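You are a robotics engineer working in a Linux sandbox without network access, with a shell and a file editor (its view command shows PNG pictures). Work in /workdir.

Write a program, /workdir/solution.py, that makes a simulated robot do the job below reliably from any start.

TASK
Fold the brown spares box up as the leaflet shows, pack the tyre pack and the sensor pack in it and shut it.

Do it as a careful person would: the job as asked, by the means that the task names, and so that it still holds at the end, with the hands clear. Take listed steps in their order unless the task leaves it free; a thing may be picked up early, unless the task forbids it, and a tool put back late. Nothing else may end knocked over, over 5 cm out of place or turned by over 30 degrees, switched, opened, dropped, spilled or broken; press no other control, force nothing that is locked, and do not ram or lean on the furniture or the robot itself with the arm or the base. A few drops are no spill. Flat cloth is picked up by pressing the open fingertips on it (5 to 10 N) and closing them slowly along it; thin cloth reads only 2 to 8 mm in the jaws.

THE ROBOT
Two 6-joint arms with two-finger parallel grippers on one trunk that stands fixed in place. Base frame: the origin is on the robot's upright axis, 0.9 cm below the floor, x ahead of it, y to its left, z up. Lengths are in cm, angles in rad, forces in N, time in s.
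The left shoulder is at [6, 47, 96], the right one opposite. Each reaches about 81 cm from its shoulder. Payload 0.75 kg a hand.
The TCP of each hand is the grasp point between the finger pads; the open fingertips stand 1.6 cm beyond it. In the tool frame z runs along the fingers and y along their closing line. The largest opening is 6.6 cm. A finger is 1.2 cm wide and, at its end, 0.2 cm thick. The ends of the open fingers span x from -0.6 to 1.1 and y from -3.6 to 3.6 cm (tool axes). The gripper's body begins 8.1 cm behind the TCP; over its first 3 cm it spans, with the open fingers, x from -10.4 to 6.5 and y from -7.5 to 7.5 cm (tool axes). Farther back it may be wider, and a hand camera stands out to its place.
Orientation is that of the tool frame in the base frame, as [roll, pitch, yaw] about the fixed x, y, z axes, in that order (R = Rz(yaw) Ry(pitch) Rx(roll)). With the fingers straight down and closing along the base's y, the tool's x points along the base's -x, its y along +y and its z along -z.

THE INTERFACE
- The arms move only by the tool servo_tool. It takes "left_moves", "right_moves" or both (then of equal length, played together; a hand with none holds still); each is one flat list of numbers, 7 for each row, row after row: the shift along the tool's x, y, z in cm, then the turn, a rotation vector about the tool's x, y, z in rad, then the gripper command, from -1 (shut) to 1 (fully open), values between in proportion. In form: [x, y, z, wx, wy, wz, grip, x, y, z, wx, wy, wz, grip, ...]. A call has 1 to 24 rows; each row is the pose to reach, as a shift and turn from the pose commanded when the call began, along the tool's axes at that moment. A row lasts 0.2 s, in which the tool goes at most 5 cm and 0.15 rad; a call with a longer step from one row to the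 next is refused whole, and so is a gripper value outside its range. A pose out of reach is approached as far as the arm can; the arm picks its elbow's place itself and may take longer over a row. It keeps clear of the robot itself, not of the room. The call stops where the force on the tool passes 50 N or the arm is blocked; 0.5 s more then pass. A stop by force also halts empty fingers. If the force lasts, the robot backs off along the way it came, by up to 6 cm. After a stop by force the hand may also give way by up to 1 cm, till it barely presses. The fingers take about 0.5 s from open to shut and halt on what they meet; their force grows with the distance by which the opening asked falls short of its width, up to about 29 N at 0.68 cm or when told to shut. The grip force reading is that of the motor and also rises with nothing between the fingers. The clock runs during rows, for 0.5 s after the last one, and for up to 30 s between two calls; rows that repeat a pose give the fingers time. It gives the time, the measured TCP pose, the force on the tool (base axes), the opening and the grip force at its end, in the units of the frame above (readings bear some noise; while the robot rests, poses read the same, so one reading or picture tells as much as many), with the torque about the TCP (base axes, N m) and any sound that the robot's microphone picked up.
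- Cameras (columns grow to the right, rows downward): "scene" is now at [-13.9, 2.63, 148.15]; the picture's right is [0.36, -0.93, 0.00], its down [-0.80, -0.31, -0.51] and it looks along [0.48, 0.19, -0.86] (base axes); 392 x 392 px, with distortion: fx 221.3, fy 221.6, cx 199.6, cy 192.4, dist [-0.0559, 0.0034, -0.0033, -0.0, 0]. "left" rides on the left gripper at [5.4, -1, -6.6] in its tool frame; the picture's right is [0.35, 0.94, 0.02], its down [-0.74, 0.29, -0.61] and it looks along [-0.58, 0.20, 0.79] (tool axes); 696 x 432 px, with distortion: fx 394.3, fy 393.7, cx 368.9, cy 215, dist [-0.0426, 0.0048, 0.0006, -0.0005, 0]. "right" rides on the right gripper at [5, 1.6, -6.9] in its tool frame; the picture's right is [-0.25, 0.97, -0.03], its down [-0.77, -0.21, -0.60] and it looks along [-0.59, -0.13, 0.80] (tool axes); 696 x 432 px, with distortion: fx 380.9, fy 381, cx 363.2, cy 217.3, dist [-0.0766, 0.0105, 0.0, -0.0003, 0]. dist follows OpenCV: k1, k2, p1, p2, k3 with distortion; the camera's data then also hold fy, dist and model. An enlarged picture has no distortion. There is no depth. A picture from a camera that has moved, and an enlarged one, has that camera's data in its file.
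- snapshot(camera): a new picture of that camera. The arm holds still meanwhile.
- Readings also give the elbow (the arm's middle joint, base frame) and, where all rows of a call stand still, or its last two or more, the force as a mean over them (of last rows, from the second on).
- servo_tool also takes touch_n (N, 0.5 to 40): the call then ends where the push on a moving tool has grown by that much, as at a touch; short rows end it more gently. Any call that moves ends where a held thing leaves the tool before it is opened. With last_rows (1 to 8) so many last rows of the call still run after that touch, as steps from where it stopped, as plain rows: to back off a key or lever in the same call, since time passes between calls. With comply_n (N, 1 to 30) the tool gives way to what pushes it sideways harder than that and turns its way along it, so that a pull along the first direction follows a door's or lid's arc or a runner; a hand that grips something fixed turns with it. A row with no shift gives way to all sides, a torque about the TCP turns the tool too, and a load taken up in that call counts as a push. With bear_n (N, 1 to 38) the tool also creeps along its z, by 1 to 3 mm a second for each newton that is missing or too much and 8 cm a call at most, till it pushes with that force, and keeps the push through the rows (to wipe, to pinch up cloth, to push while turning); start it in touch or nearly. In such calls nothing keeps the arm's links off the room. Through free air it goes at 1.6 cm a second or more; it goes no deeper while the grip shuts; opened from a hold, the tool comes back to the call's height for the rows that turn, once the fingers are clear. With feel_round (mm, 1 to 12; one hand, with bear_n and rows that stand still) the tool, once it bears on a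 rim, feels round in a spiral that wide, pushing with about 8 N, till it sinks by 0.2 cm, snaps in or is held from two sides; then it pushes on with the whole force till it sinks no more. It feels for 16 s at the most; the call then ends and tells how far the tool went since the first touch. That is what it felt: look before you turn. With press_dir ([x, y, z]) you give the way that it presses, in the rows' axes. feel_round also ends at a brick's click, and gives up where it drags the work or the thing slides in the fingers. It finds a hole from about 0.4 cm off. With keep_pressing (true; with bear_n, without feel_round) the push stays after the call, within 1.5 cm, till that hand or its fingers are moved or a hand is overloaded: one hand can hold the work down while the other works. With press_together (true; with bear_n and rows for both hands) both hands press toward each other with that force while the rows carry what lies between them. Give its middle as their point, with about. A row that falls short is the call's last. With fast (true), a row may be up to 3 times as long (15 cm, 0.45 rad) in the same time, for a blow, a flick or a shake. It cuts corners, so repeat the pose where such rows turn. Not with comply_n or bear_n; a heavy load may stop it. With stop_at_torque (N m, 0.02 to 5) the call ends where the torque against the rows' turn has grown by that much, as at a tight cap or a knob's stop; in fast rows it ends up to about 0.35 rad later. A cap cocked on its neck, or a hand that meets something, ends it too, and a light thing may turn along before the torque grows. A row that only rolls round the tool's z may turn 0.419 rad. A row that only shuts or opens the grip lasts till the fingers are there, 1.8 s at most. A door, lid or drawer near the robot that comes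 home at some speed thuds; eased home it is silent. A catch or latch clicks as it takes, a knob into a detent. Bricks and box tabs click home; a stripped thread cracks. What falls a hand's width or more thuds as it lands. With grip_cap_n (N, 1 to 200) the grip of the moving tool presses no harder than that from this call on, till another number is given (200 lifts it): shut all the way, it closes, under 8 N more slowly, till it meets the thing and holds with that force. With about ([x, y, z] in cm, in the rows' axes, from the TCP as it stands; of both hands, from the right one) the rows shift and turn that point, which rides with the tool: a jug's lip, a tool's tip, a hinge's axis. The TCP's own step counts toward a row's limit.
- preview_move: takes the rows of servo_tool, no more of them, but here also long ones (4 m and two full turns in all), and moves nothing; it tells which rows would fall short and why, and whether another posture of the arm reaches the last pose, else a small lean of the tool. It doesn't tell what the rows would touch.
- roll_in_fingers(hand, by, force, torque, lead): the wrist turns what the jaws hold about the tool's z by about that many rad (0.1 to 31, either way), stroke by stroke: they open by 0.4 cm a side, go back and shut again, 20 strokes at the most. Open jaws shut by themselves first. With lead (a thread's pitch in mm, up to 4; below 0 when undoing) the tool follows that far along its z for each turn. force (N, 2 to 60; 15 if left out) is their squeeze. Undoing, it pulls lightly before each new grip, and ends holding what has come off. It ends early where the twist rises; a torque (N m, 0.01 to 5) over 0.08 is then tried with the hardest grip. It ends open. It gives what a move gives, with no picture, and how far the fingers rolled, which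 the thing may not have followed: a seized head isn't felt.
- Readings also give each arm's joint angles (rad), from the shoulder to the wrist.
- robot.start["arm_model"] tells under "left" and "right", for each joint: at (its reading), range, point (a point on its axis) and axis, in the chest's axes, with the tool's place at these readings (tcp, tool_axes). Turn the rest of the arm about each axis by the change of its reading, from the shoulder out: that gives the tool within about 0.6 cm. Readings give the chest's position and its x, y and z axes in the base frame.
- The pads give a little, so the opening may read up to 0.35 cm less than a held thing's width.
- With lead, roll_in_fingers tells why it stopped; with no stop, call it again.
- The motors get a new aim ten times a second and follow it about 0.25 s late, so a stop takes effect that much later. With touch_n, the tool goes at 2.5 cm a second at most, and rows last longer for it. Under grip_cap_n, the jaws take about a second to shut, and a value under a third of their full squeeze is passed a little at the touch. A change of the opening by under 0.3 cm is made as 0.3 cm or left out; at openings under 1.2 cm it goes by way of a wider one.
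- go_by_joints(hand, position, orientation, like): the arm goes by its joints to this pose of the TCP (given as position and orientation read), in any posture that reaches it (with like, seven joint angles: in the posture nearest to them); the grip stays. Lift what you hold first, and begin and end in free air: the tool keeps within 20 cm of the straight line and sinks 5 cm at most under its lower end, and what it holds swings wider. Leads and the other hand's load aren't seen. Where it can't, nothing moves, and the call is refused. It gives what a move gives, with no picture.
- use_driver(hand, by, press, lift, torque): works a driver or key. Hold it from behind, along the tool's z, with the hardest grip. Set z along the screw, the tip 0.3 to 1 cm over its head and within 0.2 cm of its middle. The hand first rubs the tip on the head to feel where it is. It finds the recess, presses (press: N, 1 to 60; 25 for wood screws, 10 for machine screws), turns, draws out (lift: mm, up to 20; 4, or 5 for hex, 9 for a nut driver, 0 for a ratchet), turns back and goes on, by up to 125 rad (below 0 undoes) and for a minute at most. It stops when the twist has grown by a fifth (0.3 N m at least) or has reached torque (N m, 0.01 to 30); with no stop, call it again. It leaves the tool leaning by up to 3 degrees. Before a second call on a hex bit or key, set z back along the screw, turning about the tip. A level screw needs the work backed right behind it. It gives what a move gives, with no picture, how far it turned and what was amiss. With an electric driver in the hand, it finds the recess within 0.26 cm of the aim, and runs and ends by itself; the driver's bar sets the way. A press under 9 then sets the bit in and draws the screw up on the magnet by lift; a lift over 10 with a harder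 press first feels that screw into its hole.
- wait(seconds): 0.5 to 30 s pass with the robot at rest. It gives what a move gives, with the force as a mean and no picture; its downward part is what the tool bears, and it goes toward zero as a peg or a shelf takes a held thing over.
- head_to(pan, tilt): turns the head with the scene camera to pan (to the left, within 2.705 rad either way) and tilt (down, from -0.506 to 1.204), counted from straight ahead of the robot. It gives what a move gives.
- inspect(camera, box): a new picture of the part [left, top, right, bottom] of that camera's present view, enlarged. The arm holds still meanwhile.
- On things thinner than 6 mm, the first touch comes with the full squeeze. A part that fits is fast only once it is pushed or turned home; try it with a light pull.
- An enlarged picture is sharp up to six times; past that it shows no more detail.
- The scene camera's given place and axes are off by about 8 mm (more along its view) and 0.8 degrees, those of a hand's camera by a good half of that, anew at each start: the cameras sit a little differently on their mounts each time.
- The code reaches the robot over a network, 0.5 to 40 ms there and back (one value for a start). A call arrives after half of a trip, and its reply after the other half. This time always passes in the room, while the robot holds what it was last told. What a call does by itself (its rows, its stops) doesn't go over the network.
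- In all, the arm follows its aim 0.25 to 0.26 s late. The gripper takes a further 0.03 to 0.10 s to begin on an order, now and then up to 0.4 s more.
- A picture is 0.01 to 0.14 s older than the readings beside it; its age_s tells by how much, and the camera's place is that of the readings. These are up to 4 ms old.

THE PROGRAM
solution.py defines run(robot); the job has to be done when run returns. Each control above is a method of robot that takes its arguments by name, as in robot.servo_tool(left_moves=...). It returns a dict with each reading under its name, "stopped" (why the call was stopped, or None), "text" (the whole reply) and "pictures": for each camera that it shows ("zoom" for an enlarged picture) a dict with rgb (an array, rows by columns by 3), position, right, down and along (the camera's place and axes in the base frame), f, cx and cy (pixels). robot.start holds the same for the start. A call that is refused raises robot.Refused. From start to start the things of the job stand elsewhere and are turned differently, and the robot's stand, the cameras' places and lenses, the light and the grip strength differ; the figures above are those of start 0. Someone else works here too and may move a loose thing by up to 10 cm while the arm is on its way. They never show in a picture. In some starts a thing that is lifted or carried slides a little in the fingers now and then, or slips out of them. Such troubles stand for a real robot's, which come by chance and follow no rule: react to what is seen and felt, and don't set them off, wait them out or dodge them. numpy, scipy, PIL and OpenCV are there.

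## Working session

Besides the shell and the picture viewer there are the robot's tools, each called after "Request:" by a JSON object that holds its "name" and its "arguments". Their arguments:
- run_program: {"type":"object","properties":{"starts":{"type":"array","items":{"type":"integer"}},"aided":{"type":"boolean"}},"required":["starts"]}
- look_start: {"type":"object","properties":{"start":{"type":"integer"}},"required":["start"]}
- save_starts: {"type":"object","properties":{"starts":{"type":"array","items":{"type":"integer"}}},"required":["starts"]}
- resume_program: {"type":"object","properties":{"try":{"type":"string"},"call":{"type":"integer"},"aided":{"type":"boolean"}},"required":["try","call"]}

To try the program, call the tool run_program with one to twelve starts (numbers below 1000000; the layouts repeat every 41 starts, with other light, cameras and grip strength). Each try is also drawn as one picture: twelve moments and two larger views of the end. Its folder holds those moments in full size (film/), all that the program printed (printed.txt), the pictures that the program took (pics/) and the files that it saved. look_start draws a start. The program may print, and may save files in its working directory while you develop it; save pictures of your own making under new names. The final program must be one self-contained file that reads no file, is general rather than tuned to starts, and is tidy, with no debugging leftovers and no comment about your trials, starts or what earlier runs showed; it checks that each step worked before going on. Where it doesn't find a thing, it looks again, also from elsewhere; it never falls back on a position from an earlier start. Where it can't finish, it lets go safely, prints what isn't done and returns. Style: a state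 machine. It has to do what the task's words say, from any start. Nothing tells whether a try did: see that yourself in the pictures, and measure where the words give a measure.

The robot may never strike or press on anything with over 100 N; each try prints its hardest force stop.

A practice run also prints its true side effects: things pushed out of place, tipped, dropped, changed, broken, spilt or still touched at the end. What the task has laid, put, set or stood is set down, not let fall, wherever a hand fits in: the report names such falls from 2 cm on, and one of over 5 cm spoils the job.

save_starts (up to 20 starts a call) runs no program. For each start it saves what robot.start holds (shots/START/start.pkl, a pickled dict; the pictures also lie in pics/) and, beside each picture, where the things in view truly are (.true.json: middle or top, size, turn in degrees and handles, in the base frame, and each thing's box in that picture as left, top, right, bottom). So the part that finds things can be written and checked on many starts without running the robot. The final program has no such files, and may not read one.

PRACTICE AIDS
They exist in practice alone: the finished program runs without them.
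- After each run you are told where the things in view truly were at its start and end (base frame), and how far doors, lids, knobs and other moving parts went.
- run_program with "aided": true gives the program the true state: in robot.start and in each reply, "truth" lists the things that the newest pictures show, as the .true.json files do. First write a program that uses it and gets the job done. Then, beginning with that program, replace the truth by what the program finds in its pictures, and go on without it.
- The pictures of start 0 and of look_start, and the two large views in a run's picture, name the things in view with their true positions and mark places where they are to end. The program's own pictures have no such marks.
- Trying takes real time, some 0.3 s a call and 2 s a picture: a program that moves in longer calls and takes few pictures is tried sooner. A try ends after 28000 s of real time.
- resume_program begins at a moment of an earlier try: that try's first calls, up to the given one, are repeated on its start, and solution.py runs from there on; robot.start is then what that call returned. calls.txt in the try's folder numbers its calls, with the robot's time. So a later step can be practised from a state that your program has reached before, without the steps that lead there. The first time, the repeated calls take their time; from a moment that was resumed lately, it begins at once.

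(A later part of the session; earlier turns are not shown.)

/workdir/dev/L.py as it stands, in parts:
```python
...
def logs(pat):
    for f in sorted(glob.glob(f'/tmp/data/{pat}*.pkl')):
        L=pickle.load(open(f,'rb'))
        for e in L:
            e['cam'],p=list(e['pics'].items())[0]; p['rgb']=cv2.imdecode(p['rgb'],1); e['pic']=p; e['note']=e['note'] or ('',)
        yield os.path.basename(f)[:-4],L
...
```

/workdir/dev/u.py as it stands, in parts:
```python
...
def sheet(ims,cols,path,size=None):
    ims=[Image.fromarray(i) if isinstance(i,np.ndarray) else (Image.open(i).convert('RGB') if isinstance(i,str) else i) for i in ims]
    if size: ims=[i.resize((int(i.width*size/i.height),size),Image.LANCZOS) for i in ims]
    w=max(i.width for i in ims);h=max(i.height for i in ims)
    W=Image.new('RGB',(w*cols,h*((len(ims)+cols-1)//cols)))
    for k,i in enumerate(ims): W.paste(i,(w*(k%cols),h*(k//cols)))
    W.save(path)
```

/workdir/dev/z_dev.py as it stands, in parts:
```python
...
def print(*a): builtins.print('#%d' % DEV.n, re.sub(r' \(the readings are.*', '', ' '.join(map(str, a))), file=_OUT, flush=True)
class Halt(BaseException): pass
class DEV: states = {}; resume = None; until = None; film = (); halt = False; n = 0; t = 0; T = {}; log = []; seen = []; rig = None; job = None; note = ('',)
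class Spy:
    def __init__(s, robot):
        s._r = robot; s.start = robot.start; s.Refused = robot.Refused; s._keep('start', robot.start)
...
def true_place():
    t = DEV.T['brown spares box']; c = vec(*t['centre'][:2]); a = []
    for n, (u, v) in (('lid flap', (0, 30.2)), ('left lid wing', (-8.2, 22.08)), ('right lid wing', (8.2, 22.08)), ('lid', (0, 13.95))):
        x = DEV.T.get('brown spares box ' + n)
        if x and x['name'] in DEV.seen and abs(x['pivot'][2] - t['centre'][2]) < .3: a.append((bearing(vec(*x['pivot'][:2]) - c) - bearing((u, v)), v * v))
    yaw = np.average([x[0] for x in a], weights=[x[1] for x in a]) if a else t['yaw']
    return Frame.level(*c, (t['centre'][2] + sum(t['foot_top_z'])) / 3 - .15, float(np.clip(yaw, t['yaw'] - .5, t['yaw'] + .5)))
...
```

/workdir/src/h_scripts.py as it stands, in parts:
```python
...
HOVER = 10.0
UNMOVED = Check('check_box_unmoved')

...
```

```bash
cd /workdir; ls runs/144_start123/film; ls runs/144_start123/pics | sed -n '1,400p' | tail -60 | tr '\n' ' ' | cut -c1-600; cat dev/f
```

```text
00_0s.png
01_38s.png
02_77s.png
03_122s.png
04_182s.png
05_269s.png
06_357s.png
07_507s.png
08_631s.png
09_761s.png
10_863s.png
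11_988s.png
578_zoom.json 578_zoom.png 579_zoom.json 579_zoom.png 580_zoom.json 580_zoom.png 581_zoom.json 581_zoom.png 582_zoom.json 582_zoom.png 583_zoom.json 583_zoom.png 584_zoom.json 584_zoom.png 591_zoom.json 591_zoom.png 592_scene.json 592_scene.png 593_zoom.json 593_zoom.png 594_zoom.json 594_zoom.png 595_zoom.json 595_zoom.png 600_zoom.json 600_zoom.png 618_zoom.json 618_zoom.png 619_scene.json 619_scene.png 620_zoom.json 620_zoom.png 621_zoom.json 621_zoom.png 622_zoom.json 622_zoom.png 627_zoom.json 627_zoom.png 646_zoom.json 646_zoom.png 647_scene.json 647_scene.png 648_zoom.json 648_zoom.png 
#!/usr/bin/env python3
# f run [cols] [size] [slice] [note]: contact sheet of a run's film pictures
import sys; sys.path.insert(0,'/workdir/dev')
from L import *
a=sys.argv[1:]+[None]*5; S=int(a[2] or 300); ims=[]
for name,Lg in logs(a[0]):
    E=[e for e in Lg if e['note'] and e['note'][0]==(a[4] or 'film')]
    if a[3]: E=eval('E['+a[3]+']') if ':' in a[3] else [e for e in E if e['n'] in eval(a[3]+',')]
    for e in E:
        im=cv2.resize(e['pic']['rgb'],(S,S),interpolation=cv2.INTER_AREA if S<392 else cv2.INTER_CUBIC); cv2.putText(im,str(e['n']),(3,14),0,.5,(255,255,0)); ims.append(im)
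sheet(ims,int(a[1] or 5),'/tmp/a.png'); print(len(ims))
```

```bash
cd /workdir; python3 - <<'EOF'
import sys; sys.path.insert(0,'/workdir/dev')
from L import *
ims=[]
for name,Lg in logs('144_start123'):
    for e in Lg:
        if 440<=e['n']<=495 and e['note'][0] in('check_box_unmoved','see_box'):
            im=cv2.resize(e['pic']['rgb'],(420,420),interpolation=cv2.INTER_AREA); cv2.putText(im,str(e['n'])+e['note'][0],(3,14),0,.5,(255,255,0)); ims.append(im)
            T=e['T']; print(e['n'],e['note'][0],T['brown spares box']['centre'],{k[17:]:round(v['now']) for k,v in T.items() if 'now' in v and k in e['seen'] and ('side' in k or 'ear' in k)})
sheet(ims[:9],3,'/tmp/a.png')
EOF
```

```text
442 see_box [39.3, -7.0, 75.1] {'right front ear': 81, 'left front ear': 86}
449 check_box_unmoved [39.3, -7.0, 75.1] {'right back ear': 90, 'right side': 67, 'left back ear': 91, 'left side': 80, 'right front ear': 81, 'left front ear': 86}
467 see_box [40.1, -3.0, 75.1] {}
468 see_box [40.1, -3.0, 75.1] {}
469 see_box [40.1, -3.0, 75.1] {}
476 check_box_unmoved [40.1, -3.0, 75.1] {'right back ear': 90, 'right side': 73, 'left back ear': 88, 'left side': 86, 'right front ear': 82, 'left front ear': 87}
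494 see_box [41.0, 1.1, 75.1] {}
495 see_box [41.0, 1.1, 75.1] {}
```

View /tmp/a.png

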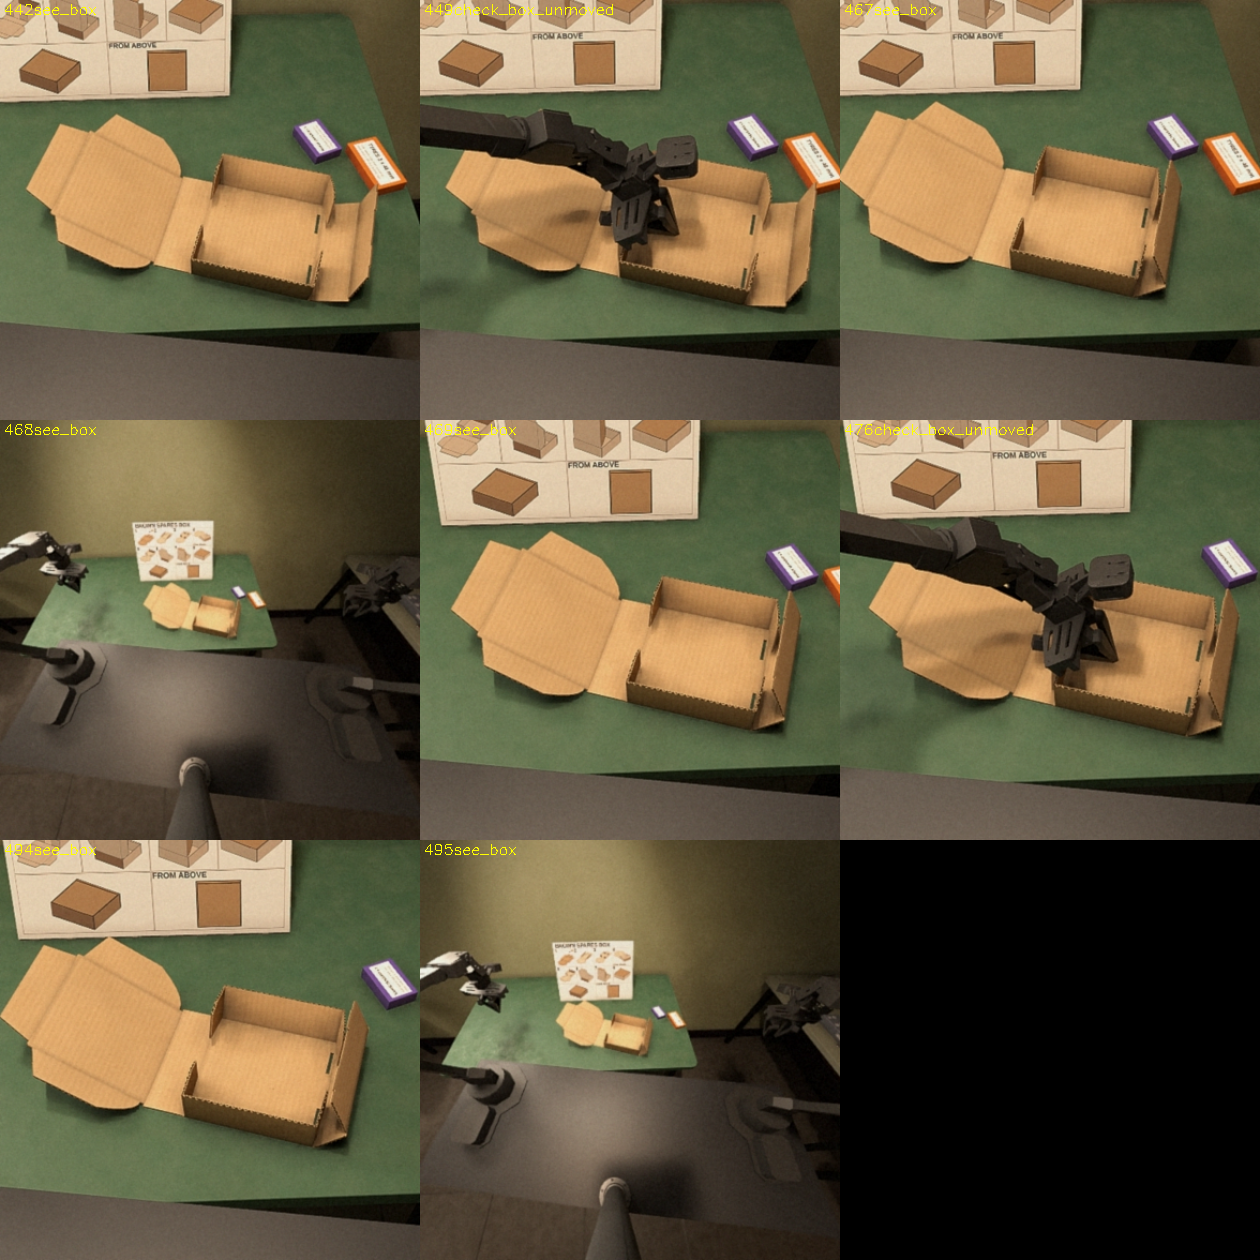

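```bash
cd /workdir; cat > dev/st.py <<'EOF'
import re,sys,glob
for g in sys.argv[1:]:
  for d in sorted(glob.glob('/workdir/runs/'+g+'*')):
    A={}; o=[]; first=True
    for l in open(d+'/out.txt'):
        for k,v,t in re.findall(r'(\w+)=(-?\d+)(?:\((-?\d+)\))?',l): A[k]=int(v)
        nxt=l.strip().split('> ')[-1]
        if nxt in('near back ear','near front ear','front wall lift') and first: o.append('%d/%d'%(A.get('nS',0),A.get('fS',0)))
        if nxt=='roll': o.append('roll[%s]'%' '.join('%s%d'%(k,A.get(k,0)) for k in (('nF','fF','FW','WT','IW') if first else ('nS','fS','FW','WT','IW')))); first=False
        if nxt=='lock': o.append('lock')
        if 'click' in l: o.append('!')
    print(d.split('/')[-1],*o[:7])
EOF
python3 dev/st.py 129 144; grep -A3 "> roll" runs/144_start104/out.txt runs/144_start89/out.txt | cut -c1-150
```

```text
129_start100 86/88 82/83 82/83 roll[nF90 fF82 FW16 WT63 IW0] !
129_start88 86/88 81/82 81/82 roll[nF88 fF84 FW17 WT62 IW0] !
129_start89
129_start90 84/87 81/82 81/82 roll[nF90 fF84 FW18 WT61 IW0] lock lock lock
129_start91 85/86 80/80 80/80 80/80 80/80
129_start92
129_start93 85/87 81/80 81/80 roll[nF89 fF82 FW13 WT64 IW0] !
129_start94 85/88 81/79 81/79 roll[nF89 fF84 FW14 WT66 IW0] lock lock lock
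129_start96 85/89 76/84 76/84 roll[nF89 fF82 FW18 WT62 IW0] lock !
129_start98 84/86 81/82 81/82 81/82 81/82 roll[nF89 fF82 FW14 WT52 IW0] !
144_start104 86/86 79/82 79/82 roll[nF87 fF84 FW23 WT59 IW0] roll[nS86 fS86 FW50 WT101 IW6] !
144_start105 85/88 81/81 81/81 roll[nF90 fF82 FW25 WT57 IW0] !
144_start123 86/88 81/79 81/70 roll[nF88 fF83 FW16 WT61 IW0] roll[nS84 fS72 FW48 WT67 IW0] roll[nS84 fS72 FW48 WT67 IW0] roll[nS84 fS72 FW48 WT71 IW0]
144_start128 85/86 79/82 79/82 roll[nF86 fF86 FW19 WT60 IW0] !
144_start131 86/87 80/81 80/81 roll[nF86 fF90 FW24 WT61 IW0] lock !
144_start133 85/88 82/80 82/80 roll[nF89 fF82 FW18 WT59 IW0] !
144_start135 83/88 80/79 80/79 roll[nF89 fF83 FW21 WT65 IW0] !
144_start89 85/86 80/81 80/81 roll[nF89 fF82 FW17 WT61 IW0] roll[nS85 fS84 FW50 WT103 IW1] lock !
runs/144_start104/out.txt:#426 FW=23 WT=59(54) > roll
runs/144_start104/out.txt:#465 nS=86 fS=86 FW=50 WT=101(53) IW=6(62) > roll
runs/144_start104/out.txt-#493   MSG ['heard: click, click']
runs/144_start104/out.txt-#500 fF=83(90) FW=90 WT=80 IW=99 > near wing
runs/144_start104/out.txt-#515 nW=96 LID=8 at 39.2 -5.9 -5 > far wing
--
runs/144_start89/out.txt:#435 WT=61(56) > roll
runs/144_start89/out.txt:#475 nS=85 fS=84 FW=50 WT=103(55) IW=1(58) > roll
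runs/144_start89/out.txt-#513 fS=90 nB=86 fF=82(90) FW=90 WT=79 IW=99(104) > lock
runs/144_start89/out.txt-#517   MSG ['heard: click, click']
runs/144_start89/out.txt-#523 WT=79(89) IW=99(90) > near back ear
```

```bash
cd /workdir; sed -n '/^def fit_box/,$p' src/d_see.py; sed -n '/^def carried_by/,$p' src/c_box.py | sed -n '1,200p' | sed -n '/^class Box/,/def rims/p'
```

```text
def fit_box(picture, box, names=PANELS):
    """The box placed exactly on its outline in the picture, and how well they agree."""
    for within in (8, 4, 3):
        edges = Edges(picture, picture.warmth, *box.silhouette(picture.camera.p, names), within)
        place = box.place

        def moved(change):
            return place.nudged(vec(change[0], change[1], 0, 0, 0, change[2]))

        def camera(change):
            return place @ moved(change).inverse() @ picture.camera

        fit = least_squares(lambda change: np.r_[edges.misses(camera(change)), change],
                            np.zeros(3), loss='cauchy', f_scale=within / 4)
        box = box.at(moved(fit.x))
    return box, edges.agreement(camera(fit.x))


def fit_camera(picture, place, ranges):
    """Moves the picture's camera to where a flat blank at this place looks as it does.

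    Gives the edges' agreement and the information that they hold on the camera's pose.
    """
    given, points = picture.camera, place(TOP_EDGES[0])
    out = np.cross(TOP_EDGES[1] @ place.R.T, given.p - points)
    out, red = out / norm(out)[:, None], picture.rgb[..., 0] / 255
    for within in ranges:
        edges, camera = Edges(picture, red, points, out, within), picture.camera

        def misses(change):
            moved = camera.nudged(change)
            return np.r_[edges.misses(moved), 0.1 * within * given.change_to(moved) / CAMERA_DOUBT]

        fit = least_squares(misses, np.zeros(6), loss='cauchy', f_scale=within / 5)
        picture.camera = camera.nudged(fit.x)
    return edges.agreement(picture.camera), fit.jac.T @ fit.jac


def locate_camera(picture, blank):
    """Finds the true pose of a picture's camera from the flat blank, and gives the information on it."""
    given, fits = picture.camera, []
    for lift, reach in ((0, 8), (0, 0), (-2.5, 6), (2.5, 6)):
        picture.camera = replace(given, p=given.p + lift * EZ)
        if reach:
            apparent = search_box(picture, blank, reach, swing=8)
            picture.camera = blank.place @ apparent.place.inverse() @ picture.camera
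        with suppress(Trouble):
            fit_camera(picture, blank.place, (28, 18, 10))
            fits.append((*fit_camera(picture, blank.place, (6, 3, 2)), picture.camera))
            if fits[-1][0] > 0.9:
                break
    agreement, information, picture.camera = max(fits, key=lambda fit: fit[0], default=(0, None, given))
    if agreement < 0.75:
        raise Trouble('the blank is not clear in the picture')
    return information


# ---------------------------------------------------------------- measuring the creases

IN_LINE = {'back wall': 'lid', 'lid': 'flap', 'front wall': 'wall top'}
FINER_STEPS = {'back wall': 0.4, 'lid': 0.5, 'front wall': 0.7}
SMALL_SHIFTS = np.diag((0.08, 0.08, 0, 0, 0, 0.3))[[0, 1, 5]]


class Likeness:
    """Rates a box by how well its area and its visible edges and creases match a picture."""

    def __init__(self, picture, card, in_view, blur):
        def slope(image):
            return np.stack(np.gradient(image), -1)

        def blurred(image, width):
            return cv2.GaussianBlur(image.astype(np.float32), (0, 0), width)

        warmth = blurred(picture.warmth, 0.8)
        table, rise = np.percentile(warmth[in_view], 30), slope(warmth)
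        like_card = np.clip(4 * (warmth - table) / (card[0] - 0.35 * card[1] - table) - 2, -1, 1)
        inward = rise / (norm(rise)[..., None] + 0.02)
        # Summed over an area, this gives the drop in warmth across the area's outline.
        enclosed = -np.gradient(inward[..., 0], axis=0) - np.gradient(inward[..., 1], axis=1)
        edge = blurred(norm(slope(picture.light)) + norm(rise), 1)
        edge = np.maximum(edge - np.median(edge), 0)
        self.picture = picture
        self.worth = np.concatenate([blurred(in_view * image, blur).ravel() for image in (
            enclosed + 0.03 * like_card, 0.1 * (edge / (edge + 0.03) - 0.3))])

    def __call__(self, box):
        def drawn(points):
            return np.round(16 * self.picture.project(points)).astype(np.int32)

        origins, turns = stacked(box.frames.values())
        turns = np.swapaxes(turns, 1, 2)
        area, lines = drawing = np.zeros((2, *self.picture.light.shape), np.uint8)
        for corners in drawn(origins[:, None] + CORNERS @ turns):
            cv2.fillConvexPoly(area, cv2.convexHull(corners), 1, shift=4)
        strokes = origins[STROKE_PANELS, None] + STROKES @ turns[STROKE_PANELS]
        strokes = strokes[~STROKE_ON_CREASE | (abs(vec(*box.angles.values())) > 25)[STROKE_PANELS]]
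        strokes = strokes[box.depth(self.picture.camera.p, strokes.mean(1), [CARD / 2]) > 0.996]
        cv2.polylines(lines, drawn(strokes), False, 1, 3, shift=4)
        return self.worth @ drawing.ravel()


def ways_to_vary(names):
    """Functions that change a box by some steps: in its place, in one crease, or in two in a line."""
    def shifted(way, box, steps):
        return box.at(box.place.nudged(steps * way))

    def bent(rates, box, steps):
        return box.folded({name: np.clip(box.angles[name] + steps * rate, -40, 150)
                           for name, rate in rates.items()})

    bends = [{name: FINER_STEPS.get(name, 1)} for name in names]
    bends += [{name: 1, IN_LINE[name]: -1.15} for name in names if IN_LINE.get(name) in names]
    return [partial(bent, rates) for rates in bends] + [partial(shifted, way) for way in SMALL_SHIFTS]


def fit_creases(picture, card, box, expected):
    """The box as the picture shows it, after work that should have left the expected angles.

    Creases that were folded before may have crept a little; those that lie flat are left alone.
    """
    def climb(box, guess, likeness, names, steps):
        def rating(box):
            return likeness(box) - sum(
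                (2 if name in expected else 10) * np.log1p(((box.angles[name] - guess.angles[name]) / 6) ** 2)
                for name in loose)

        best = rating(box)
        for vary in 2 * ways_to_vary(names):
            others = [vary(box, way * step) for step in steps for way in (1, -1)]
            best, box = max([(best, box), *zip(map(rating, others), others)], key=lambda fit: fit[0])
        return best, box, guess

    loose = [name for name in PANELS if name in expected or box.angles[name] > 20]
    pixels = np.argwhere(np.ones(picture.light.shape))[:, ::-1]
    in_view = picture.shows(picture.on_level(pixels, box.place.p[2]).reshape(picture.rgb.shape))
    rough, fair, fine = (Likeness(picture, card, in_view, blur) for blur in (3, 2, 0.8))
    fits = []
    for guess in [box, box.folded(expected)] if expected else [box]:
        start = climb(guess, guess, rough, [name for name in loose if name in expected], range(6, 49, 6))[1]
        fits.append(climb(start, guess, fair, loose, (3, 7, 12, 20)))
    return climb(*max(fits, key=lambda fit: fit[0])[1:], fine, loose, (0.7, 1.5, 3))[1]


class Box:
    """The box at a place, with each crease folded by an angle."""

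    def __init__(self, place, angles=None):
        self.place = place
        self.angles = {**dict.fromkeys(PANELS, 0.0), **(angles or {})}
        self.frames = {}
        for name, panel in PANELS.items():
            self.frames[name] = self.frames.get(panel.parent, place) @ Frame.hinged(
                panel.outline[0], np.cross(panel.outward, EZ), self.angles[name])

    def is_flat(self):
        return not any(self.angles.values())

    def at(self, place):
        return Box(place, self.angles)

    def folded(self, angles):
        return Box(self.place, {**self.angles, **angles})

    def rims(self, names=PANELS):
```

```bash
cd /workdir; grep -n "nW\|fW\|50 N\|wing" runs/144_start131/out.txt runs/144_start89/out.txt runs/129_start96/out.txt | cut -d: -f1,3- | sed 's/runs.//; s/.out.txt//' | cut -c1-150; sed -n 470,482p runs/144_start131/calls.txt | tr '\n' ';'
```

```text
144_start131:#249 fS=34 fW=26(19) at 36.7 -8.8 -4 > shift 41 12 -6
144_start131:#280 nS=28(33) nW=14(20) LID=26 > far side
144_start131:#408 fW=22 at 39.1 -5.8 -6 > front
144_start131:#475 WT=80(90) IW=99(89) > near wing
144_start131:#481 fold: stopped in row 4 (left hand): the force on the tool passed its limit at 50 N
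144_start131:#517 LID=33 > near wing lift
144_start131:#534 nW=32 at 36.6 -7.8 -7 > near wing
144_start131:#549 nW=97 LID=6 > far wing
144_start131:#564 fW=96 LID=3 at 36.7 -7.7 -6 > lid
144_start89:#270 fS=30(26) fW=6(1) LID=27 at 39.0 -13.9 8 > shift 42 -12 6
144_start89:#301 nS=20(24) nW=-5(1) > far side
144_start89:#541 nB=95 > near wing lift
144_start89:#558 nW=33 LID=28 > near wing
144_start89:#574 nW=94 LID=8 > shift 40 -8 12
144_start89:#586 at 39.9 -8.2 12 > far wing
144_start89:#621 FL=5 LID=32 > far wing lift
144_start89:#638 nB=89(85) fW=43(34) > far wing
144_start89:#653 fW=100 LID=3(6) > near back ear
129_start96:#312 fS=32 fW=20 LID=26 at 39.3 -13.6 13 > shift 39 -14 6
129_start96:#341 nS=25(29) nW=9(15) LID=24 at 38.5 -13.8 5 > far side
129_start96:#548 at 37.7 -8.1 -0 > near wing
129_start96:#554 fold: stopped in row 17 (left hand): the force on the tool passed its limit at 50 N
129_start96:#562 nW=31(37) LID=11 > near wing
129_start96:#577 nW=97 LID=4 > far wing
129_start96:#592 fW=99 > shift 35 -12 6
470 771.3 s servo_tool;471 773.4 s servo_tool;472 775.2 s go_by_joints;473 775.2 s inspect;474 777.0 s inspect;475 777.1 s inspect;476 779.3 s go_by_joints;477 779.4 s inspect;478 782.7 s servo_tool;479 784.4 s go_by_joints;480 786.9 s servo_tool;481 788.2 s servo_tool;482 791.5 s servo_tool;
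```

```bash
cd /workdir && ls && wc src/* && cat src/j_job*
```

```text
dev
out.txt
pics
runs
shots
solution.py
src
start0
   119    378   3188 src/a_head.py
   170    949   7247 src/b_arm.py
   172    905   7476 src/c_box.py
   289   1742  14511 src/d_see.py
   149    788   7037 src/e_room.py
   280   1324  12583 src/f_rig.py
    95    492   4467 src/g_calib.py
   609   3742  31142 src/h_scripts.py
   206   1143  10175 src/i_plan.py
   389   1805  18181 src/j_job.py
  2478  13268 116007 total
# ---------------------------------------------------------------- the job

@dataclass
class Creasing:
    """How far and how long a kind of crease is overfolded, to rest between `least` and `aim`."""
    least: float
    aim: float
    top: float
    dwell: float

    def learn(self, rest):
        wanted = self.top + np.clip((self.aim - rest) / 0.7, -12, 16)
        self.top = min(wanted, 168)
        self.dwell = min(self.dwell + 2 * (wanted - self.top), 30)


SIDES = [f'{side} side' for side in ACROSS]
FRONT_EARS = [f'{side} front ear' for side in ACROSS]
BACK_EARS = [f'{side} back ear' for side in ACROSS]
WINGS = [f'{side} wing' for side in ACROSS]
MOST_TRIES = {'survey': 3, 'calibrate': 6, 'look': 90, 'decide': 120, 'clear': 14, 'shift': 18, 'pack': 8,
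              'lock': 10, 'recover': 14}
MOST_TRIES_PER_FOLD = 6
FAILED_FITS = (ValueError, IndexError, cv2.error)
RAISED_LID = 14
LONGEST_TOW = 19.0
SPRUNG_OPEN = {'front wall': 36, 'wall top': 62, 'inner wall': 30}
HEAD_TILT = 0.98


class Job:
    """The state machine. Each state is a method that does its part and returns the next state."""

    def __init__(self, robot):
        self.rig = Rig(robot)
        self.pan = self.box = self.planner = self.calibrated_at = None
        self.goal = self.work_area = self.later_area = self.fold_name = self.pack_name = self.taken_at = None
        self.packs, self.expected, self.tries = {}, {}, Counter()
        self.shifts_in_a_row, self.folds_tried, self.doubted_place = 0, [], BASE
        self.wall_worn = self.locked = False
        self.creasing = {'side': Creasing(82, 87, 150, 12), 'front ear': Creasing(76, 85, 146, 6),
                         'back ear': Creasing(87, 92, 153, 10), 'wing': Creasing(87, 93, 156, 8),
                         'flap': Creasing(44, 55, 116, 0.5)}

    def run(self):
        state = self.survey
        while state:
            try:
                self.count_try(state.__name__)
                state = state()
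            except (Trouble, *FAILED_FITS) as trouble:
                print(f'{state.__name__}: {trouble}')
                state = self.recover
            except GiveUp as reason:
                state = self.give_up(reason)

    def count_try(self, state):
        name = self.fold_name if state == 'fold' else state
        self.tries[name] += 1
        if self.tries[name] > MOST_TRIES.get(name, MOST_TRIES_PER_FOLD):
            raise GiveUp(f'"{name}" was tried too often')

    # -- what is known

    def is_rolled(self):
        angles = self.box.angles
        return angles['front wall'] > 78 and angles['wall top'] + angles['inner wall'] > 155

    def is_folded(self, name):
        angles, panel = self.box.angles, name.removesuffix(' lift')
        if self.is_rolled() and panel in (*SIDES, *FRONT_EARS, 'front wall', 'front', 'roll'):
            return True
        if panel in SIDES and any(angles[ear] > 30 for ear in carried_by(panel)[1:]):
            return True
        if name == 'back wall lift' and self.tries['flap'] and angles['flap'] > 30:
            return True
        if name == 'front wall lift' and angles['wall top'] + angles['inner wall'] > 38:
            return True
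        if panel != name and panel in WINGS:
            comes_with_side = angles[panel.replace('wing', 'side')] < 12
            return comes_with_side or angles[panel] > (20 if self.tries[panel] else 5)
        if panel != name:
            return angles[panel] > 12
        if name in BACK_EARS and not self.is_folded('lock'):
            return angles[name] > 60
        if self.creasing_of(name):
            return angles[name] >= self.creasing_of(name).least - 2 * max(self.tries[name] - 2, 0)
        return {'lid': True,
                'front': angles['front wall'] > 9 and angles['wall top'] + angles['inner wall'] > 38,
                'roll': False,
                'lock': self.locked and self.is_rolled(),
                'back wall': angles['back wall'] > 42 - 4 * self.tries[name],
                'shut': angles['back wall'] > 80 and angles['back wall'] + angles['lid'] > 176}[name]

    def creasing_of(self, name):
        return self.creasing.get(name.removeprefix('near ').removeprefix('far '))

    def folds_left(self):
        folds = [name for name in FOLDS if not self.is_folded(name)]
        lid_is_low = self.box.angles['back wall'] + self.box.angles['lid'] < RAISED_LID
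        return ['lid', *folds] if lid_is_low and folds[0].endswith('lift') else folds

    def is_packed(self, name):
        """Whether a pack lies in the tray, off the walls and, if it can be helped, in its own half."""
        if name not in self.packs:
            return False
        corners = self.box.place.local(self.packs[name].corners())[:, :2]
        in_own_half = (corners[:, 0] * np.sign(PACK_SEATS[name].p[0])).min() > -1
        return abs(corners).max() < HALF_BASE - 1 and (in_own_half or not self.is_free(self.packs[name]))

    def packs_outside(self):
        return {name: pack for name, pack in self.packs.items()
                if abs(self.box.place.local(pack.place.p)[:2]).max() > HALF_BASE}

    def is_free(self, pack):
        """Whether the open fingers have room on both sides of a pack."""
        fingers, card = pack.place(np.outer((-0.5, 0.5), FULL_OPENING * EY)), self.box.rims()[0]
        raised = card[card[:, 2] > self.rig.room.height + CARD]
        return ((norm((raised[:, None] - fingers)[..., :2]) > 2.5).all()
                and all(depth_inside(hull_of(other.corners()), fingers).max() < -1.2
                        for other in self.packs.values() if other is not pack))

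    # -- states

    def survey(self):
        """Finds the blank, the table and the leaflet, to a few cm."""
        rig, height = self.rig, PLATFORM_TOP - 9
        rig.park()
        self.pan = (0.1, 0.3, -0.05)[self.tries['survey'] - 1]
        rig.call('head_to', pan=self.pan, tilt=HEAD_TILT)
        blank = search_box(rig.look_around(), Box(Frame.level(42, 12, height, 0)), reach=32, swing=50)
        self.tie_scene_to(fit_box(rig.overview, blank)[0])
        return self.calibrate

    def calibrate(self):
        """Ties the arms and all three cameras to the blank, which also tells the table's height."""
        blank = calibrate_arms(self.rig, self.box)
        self.check_box_unmoved()
        self.tie_scene_to(blank)
        self.planner, self.calibrated_at = Planner(self.rig.room), blank.place
        return self.look

    def look(self):
        """With the hands out of the way, measures the box and the packs."""
        self.rig.park()
        self.see_box()
        if self.box.angles['back wall'] + self.box.angles['lid'] < 100:
            self.see_packs()
        return self.decide

    def decide(self):
        folds = self.folds_left()
        if 'shut' not in folds:
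            print('The box is folded, packed and shut.')
            return None
        self.fold_name, outside = folds[0], self.packs_outside()
        self.pack_name = next((name for name in PACK_SIZES if not self.is_packed(name)), None)
        if self.fold_name == 'shut' and self.pack_name:
            self.work_area = self.later_area = hull_of(self.box.rims()[0])
            return self.pack
        self.goal = self.planner.place_for(folds, self.box, self.shifts_in_a_row)
        self.work_area = self.planner.area_for(folds[:1], way_between(self.box.place, self.goal, 5))
        self.later_area = self.planner.area_for(folds[:-1] or folds, [self.goal])
        borne = np.interp(self.tries['clear'], (2, 5, 8, 10), (-1, 1.5, 3, 30))
        in_the_way = [name for name, pack in outside.items()
                      if depth_inside(self.work_area, pack.corners()).max() > borne]
        if in_the_way:
            self.pack_name = min(in_the_way, key=lambda name: outside[name].place.p[1])
            return self.clear
        if self.goal is not self.box.place:
            return self.shift
        strayed = self.box.place.distance(self.calibrated_at) > CALIBRATED_RANGE
        if strayed and self.box.is_flat() and self.tries['calibrate'] < MOST_TRIES['calibrate']:
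            return self.calibrate
        return self.fold

    def clear(self):
        """Brings a pack to where it is out of the way and easy to take; pushes it, if it can't be taken."""
        pack = self.packs[self.pack_name]
        others = [other for other in self.packs_outside().values() if other is not pack]
        clearing = Clearing(self.rig.room, self.box, pack, others, self.work_area, self.later_area)
        seats = clearing.seats_to_carry_to() if self.is_free(pack) else []
        choices = [*(list(carrying_scripts(pack, seat, OVER_CARD)) for seat in seats),
                   *(list(pack_push_scripts(pack, spot)) for spot in clearing.spots_to_push_to())]
        self.play_best(*(sparing(self.box, scripts) for scripts in choices[:10]), *choices)
        return self.look

    def shift(self):
        """Slides the box to where both arms can work on it."""
        box, goals = self.box, way_between(self.goal, self.box.place, 5)[:-1]
        self.shifts_in_a_row += 1
        if self.is_rolled():
            ways = [tray_slide_scripts]
        elif box.angles['lid'] >= RAISED_LID:
            ways = [lid_slide_scripts, base_slide_scripts]
        elif box.is_flat() and self.shifts_in_a_row % 4:
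            ways = [towing_scripts, base_slide_scripts]
            goals = [goal for goal in goals if norm(goal.p - box.place.p) < LONGEST_TOW]
        else:
            ways = [base_slide_scripts]
        self.play_best(*(scripts(box, goal) for scripts in ways for goal in goals))
        return self.look

    def fold(self):
        name, creasing = self.fold_name, self.creasing_of(self.fold_name)
        manner = dict(top=creasing.top, dwell=creasing.dwell) if creasing else {}
        if name == 'roll':
            manner, self.rig.clicks = dict(worn=self.wall_worn), 0
        if name in ('lid', 'lock'):
            manner = dict(repeats=len(list(itertools.takewhile(name.__eq__, reversed(self.folds_tried)))))
        self.folds_tried.append(name)
        self.expected = SPRUNG_OPEN if name == 'lock' else FOLDS[name].leaves
        self.play_best(placed(script, self.box.place)
                       for script in FOLDS[name].scripts(self.box.angles, **manner))
        self.locked = self.rig.clicks >= TABS or self.tries['lock'] >= 7
        self.look()
        if not self.box.is_flat():
            self.shifts_in_a_row = 0
        if creasing and self.box.angles[name] > 0.6 * creasing.aim:
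            creasing.learn(self.box.angles[name])
        return self.decide

    def pack(self):
        if self.pack_name not in self.packs:
            raise GiveUp(f'the {self.pack_name} is nowhere to be seen')
        pack, seat = self.packs[self.pack_name], self.box.place @ PACK_SEATS[self.pack_name]
        scripts = sparing(self.box, carrying_scripts(pack, seat, OVER_WALLS))
        script = self.is_free(pack) and best_script(scripts, self.rig.room)
        if not script:
            return self.clear
        self.play(script)
        self.packs[self.pack_name] = replace(pack, place=seat)
        return self.look

    def recover(self):
        self.let_go()
        return self.look if self.planner else self.survey

    def give_up(self, reason):
        self.let_go()
        left = self.folds_left() + [name for name in PACK_SIZES if not self.is_packed(name)] \
            if self.planner else ['everything']
        print(f'Stopped, because {reason}. Not done: {", ".join(left)}.')

    # -- parts of the states

    def play(self, script):
        self.rig.play(script, self)
        self.taken_at = None

    def play_best(self, *choices):
        for scripts in choices:
            script = best_script(scripts, self.rig.room)
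            if script:
                return self.play(script)
        raise Trouble('the hands have no room for the next step')

    def let_go(self):
        with suppress(Trouble):
            self.put_pack_back()
        for hand in SIDE:
            if self.planner and not self.rig.is_parked(hand):
                with suppress(Trouble):
                    self.rig.back_off(hand)
        with suppress(Trouble):
            self.rig.park()

    def holds_pack(self):
        return abs(self.rig.tips('right').opening - self.packs[self.pack_name].size[1]) < 1

    def put_pack_back(self):
        """Sets a pack that is still in the fingers down where it was taken."""
        rig, taken_at, self.taken_at = self.rig, self.taken_at, None
        if taken_at:
            rig.call('wait', seconds=1.5)
            if self.holds_pack():
                way = [key.raised_to(rig.room.height + OVER_WALLS + 1).opened(0)
                       for key in (rig.start_afresh('right'), taken_at)]
                rig.follow(move('right', *way, taken_at, grip=PACK_GRIP))

    def tie_scene_to(self, blank):
        """Corrects the scene camera so that it shows the flat blank at this place."""
        rig = self.rig
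        picture = rig.look_at(blank.rims()[0], 5)
        given = picture.camera
        locate_camera(picture, blank)
        rig.scene_error @= given.inverse() @ picture.camera
        rig.card_colours['scene'] = card_colour(picture, blank)
        self.box, rig.room = blank, find_room(rig.look_around(), blank)

    def see_box(self):
        """Finds the box by the panels that the last work left alone, then measures its creases."""
        rig, box, agreement = self.rig, self.box, 0
        doubtful = {carried for name in self.expected for carried in carried_by(name)}
        sure = [name for name in PANELS if name not in doubtful]

        def look_at(box):
            picture = rig.look_at(np.r_[box.rims()[0], box.folded(self.expected).rims()[0]], 3)
            rig.room.cover_leaflet(picture)
            return picture

        picture, likely = look_at(box), box.folded(self.expected)
        with suppress(Trouble):
            likely, agreement = fit_box(picture, likely, sure)
        if agreement < 0.7:
            likely = search_box(rig.look_around(), likely, 40, 50, sure)
            picture = look_at(box.at(likely.place))
            likely = fit_box(picture, search_box(picture, likely, 4, 4, sure), sure)[0]
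        box = fit_creases(picture, rig.card_colours['scene'], box.at(likely.place), self.expected)
        box, agreement = fit_box(picture, box)
        if agreement < 0.5:
            raise Trouble('the box does not look as expected')
        self.box, self.expected = box, {}

    def see_packs(self):
        """Looks for each pack where it was, then all over the table, then with the head turned."""
        rig = self.rig
        for name in PACK_SIZES:
            last = self.packs.pop(name, None)
            pack = last and self.pack_near(name, last.place.p) or self.pack_in_view(name)
            if pack is None:
                for aside in (-0.6, 0.6, 0):
                    rig.call('head_to', pan=self.pan + aside, tilt=HEAD_TILT)
                    rig.look_around()
                    pack = pack or self.pack_in_view(name, 60 * aside)
            if pack:
                self.packs[name] = pack

    def pack_in_view(self, name, middle=-18):
        room, tried = self.rig.room, []
        picture = self.rig.look_at(vec(44, middle, room.height)[None], 30)
        cover_raised_card(picture, self.box)
        for strength in COLOUR_STRENGTHS:
            for patch in pack_patches(picture, name, self.rig.card_colours['scene'], strength):
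                spot = picture.on_level(patch, room.height + 1).mean(0)
                if depth_inside(room.table, spot) > -10 and all(norm(spot - other) > 3 for other in tried):
                    tried.append(spot)
                    pack = self.pack_near(name, spot)
                    if pack:
                        return pack

    def pack_near(self, name, spot, centred=False):
        picture, room = self.rig.look_at(spot[None], 11), self.rig.room
        cover_raised_card(picture, self.box)
        fits = [fit_pack(picture, patch, name, room.height) for strength in COLOUR_STRENGTHS
                for patch in pack_patches(picture, name, self.rig.card_colours['scene'], strength)[:1]]
        misfit, pack = min(fits, key=lambda fit: fit[0], default=(np.inf, None))
        if misfit < 3 and room.off_leaflet(pack.place.p) > 0:
            centred = centred or norm(pack.place.p - spot) < 4
            return pack if centred else self.pack_near(name, pack.place.p, centred=True)

    # -- checks within scripts

    def check_box_unmoved(self):
        picture = self.rig.look_at(self.box.rims()[0], 3)
        self.rig.cover_arms(picture)
        box, agreement = fit_box(picture, self.box)
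        if agreement < 0.45 or box.place.distance(self.box.place) > 1.1:
            raise Trouble('the box has moved')

    def check_pack_unmoved(self):
        """By the hand's camera; a place that the head's camera has confirmed since a doubt is trusted."""
        picture, pack = self.rig.look_from('right')[0], self.packs[self.pack_name]
        outline = hull_of(picture.project(pack.corners()))
        scale = norm(pack.place.p - picture.camera.p) / picture.focal[0]
        depths = [scale * depth_inside(outline, patch) for patch in
                  pack_patches(picture, self.pack_name, self.rig.card_colours['right'], COLOUR_STRENGTHS[1])]
        depths = [depth for depth in depths if depth.max() > 0]
        agrees = depths and np.percentile(np.concatenate(depths), 10) > -0.8
        if not agrees and norm(pack.place.p - self.doubted_place.p) > 0.5:
            self.doubted_place = pack.place
            raise Trouble(f'the {self.pack_name} has moved')

    def check_pack_held(self):
        if not self.holds_pack():
            raise Trouble(f'the {self.pack_name} is not in the fingers')
        self.taken_at = self.rig.arms['right'].key

    def note_wall_worn(self):
        self.wall_worn = True

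    def check_wall_held(self):
        if not 0.4 < self.rig.tips('right').opening < 1.5:
            self.expected = SPRUNG_OPEN
            raise Trouble('the front wall is not in the fingers')


def run(robot):
    Job(robot).run()
```

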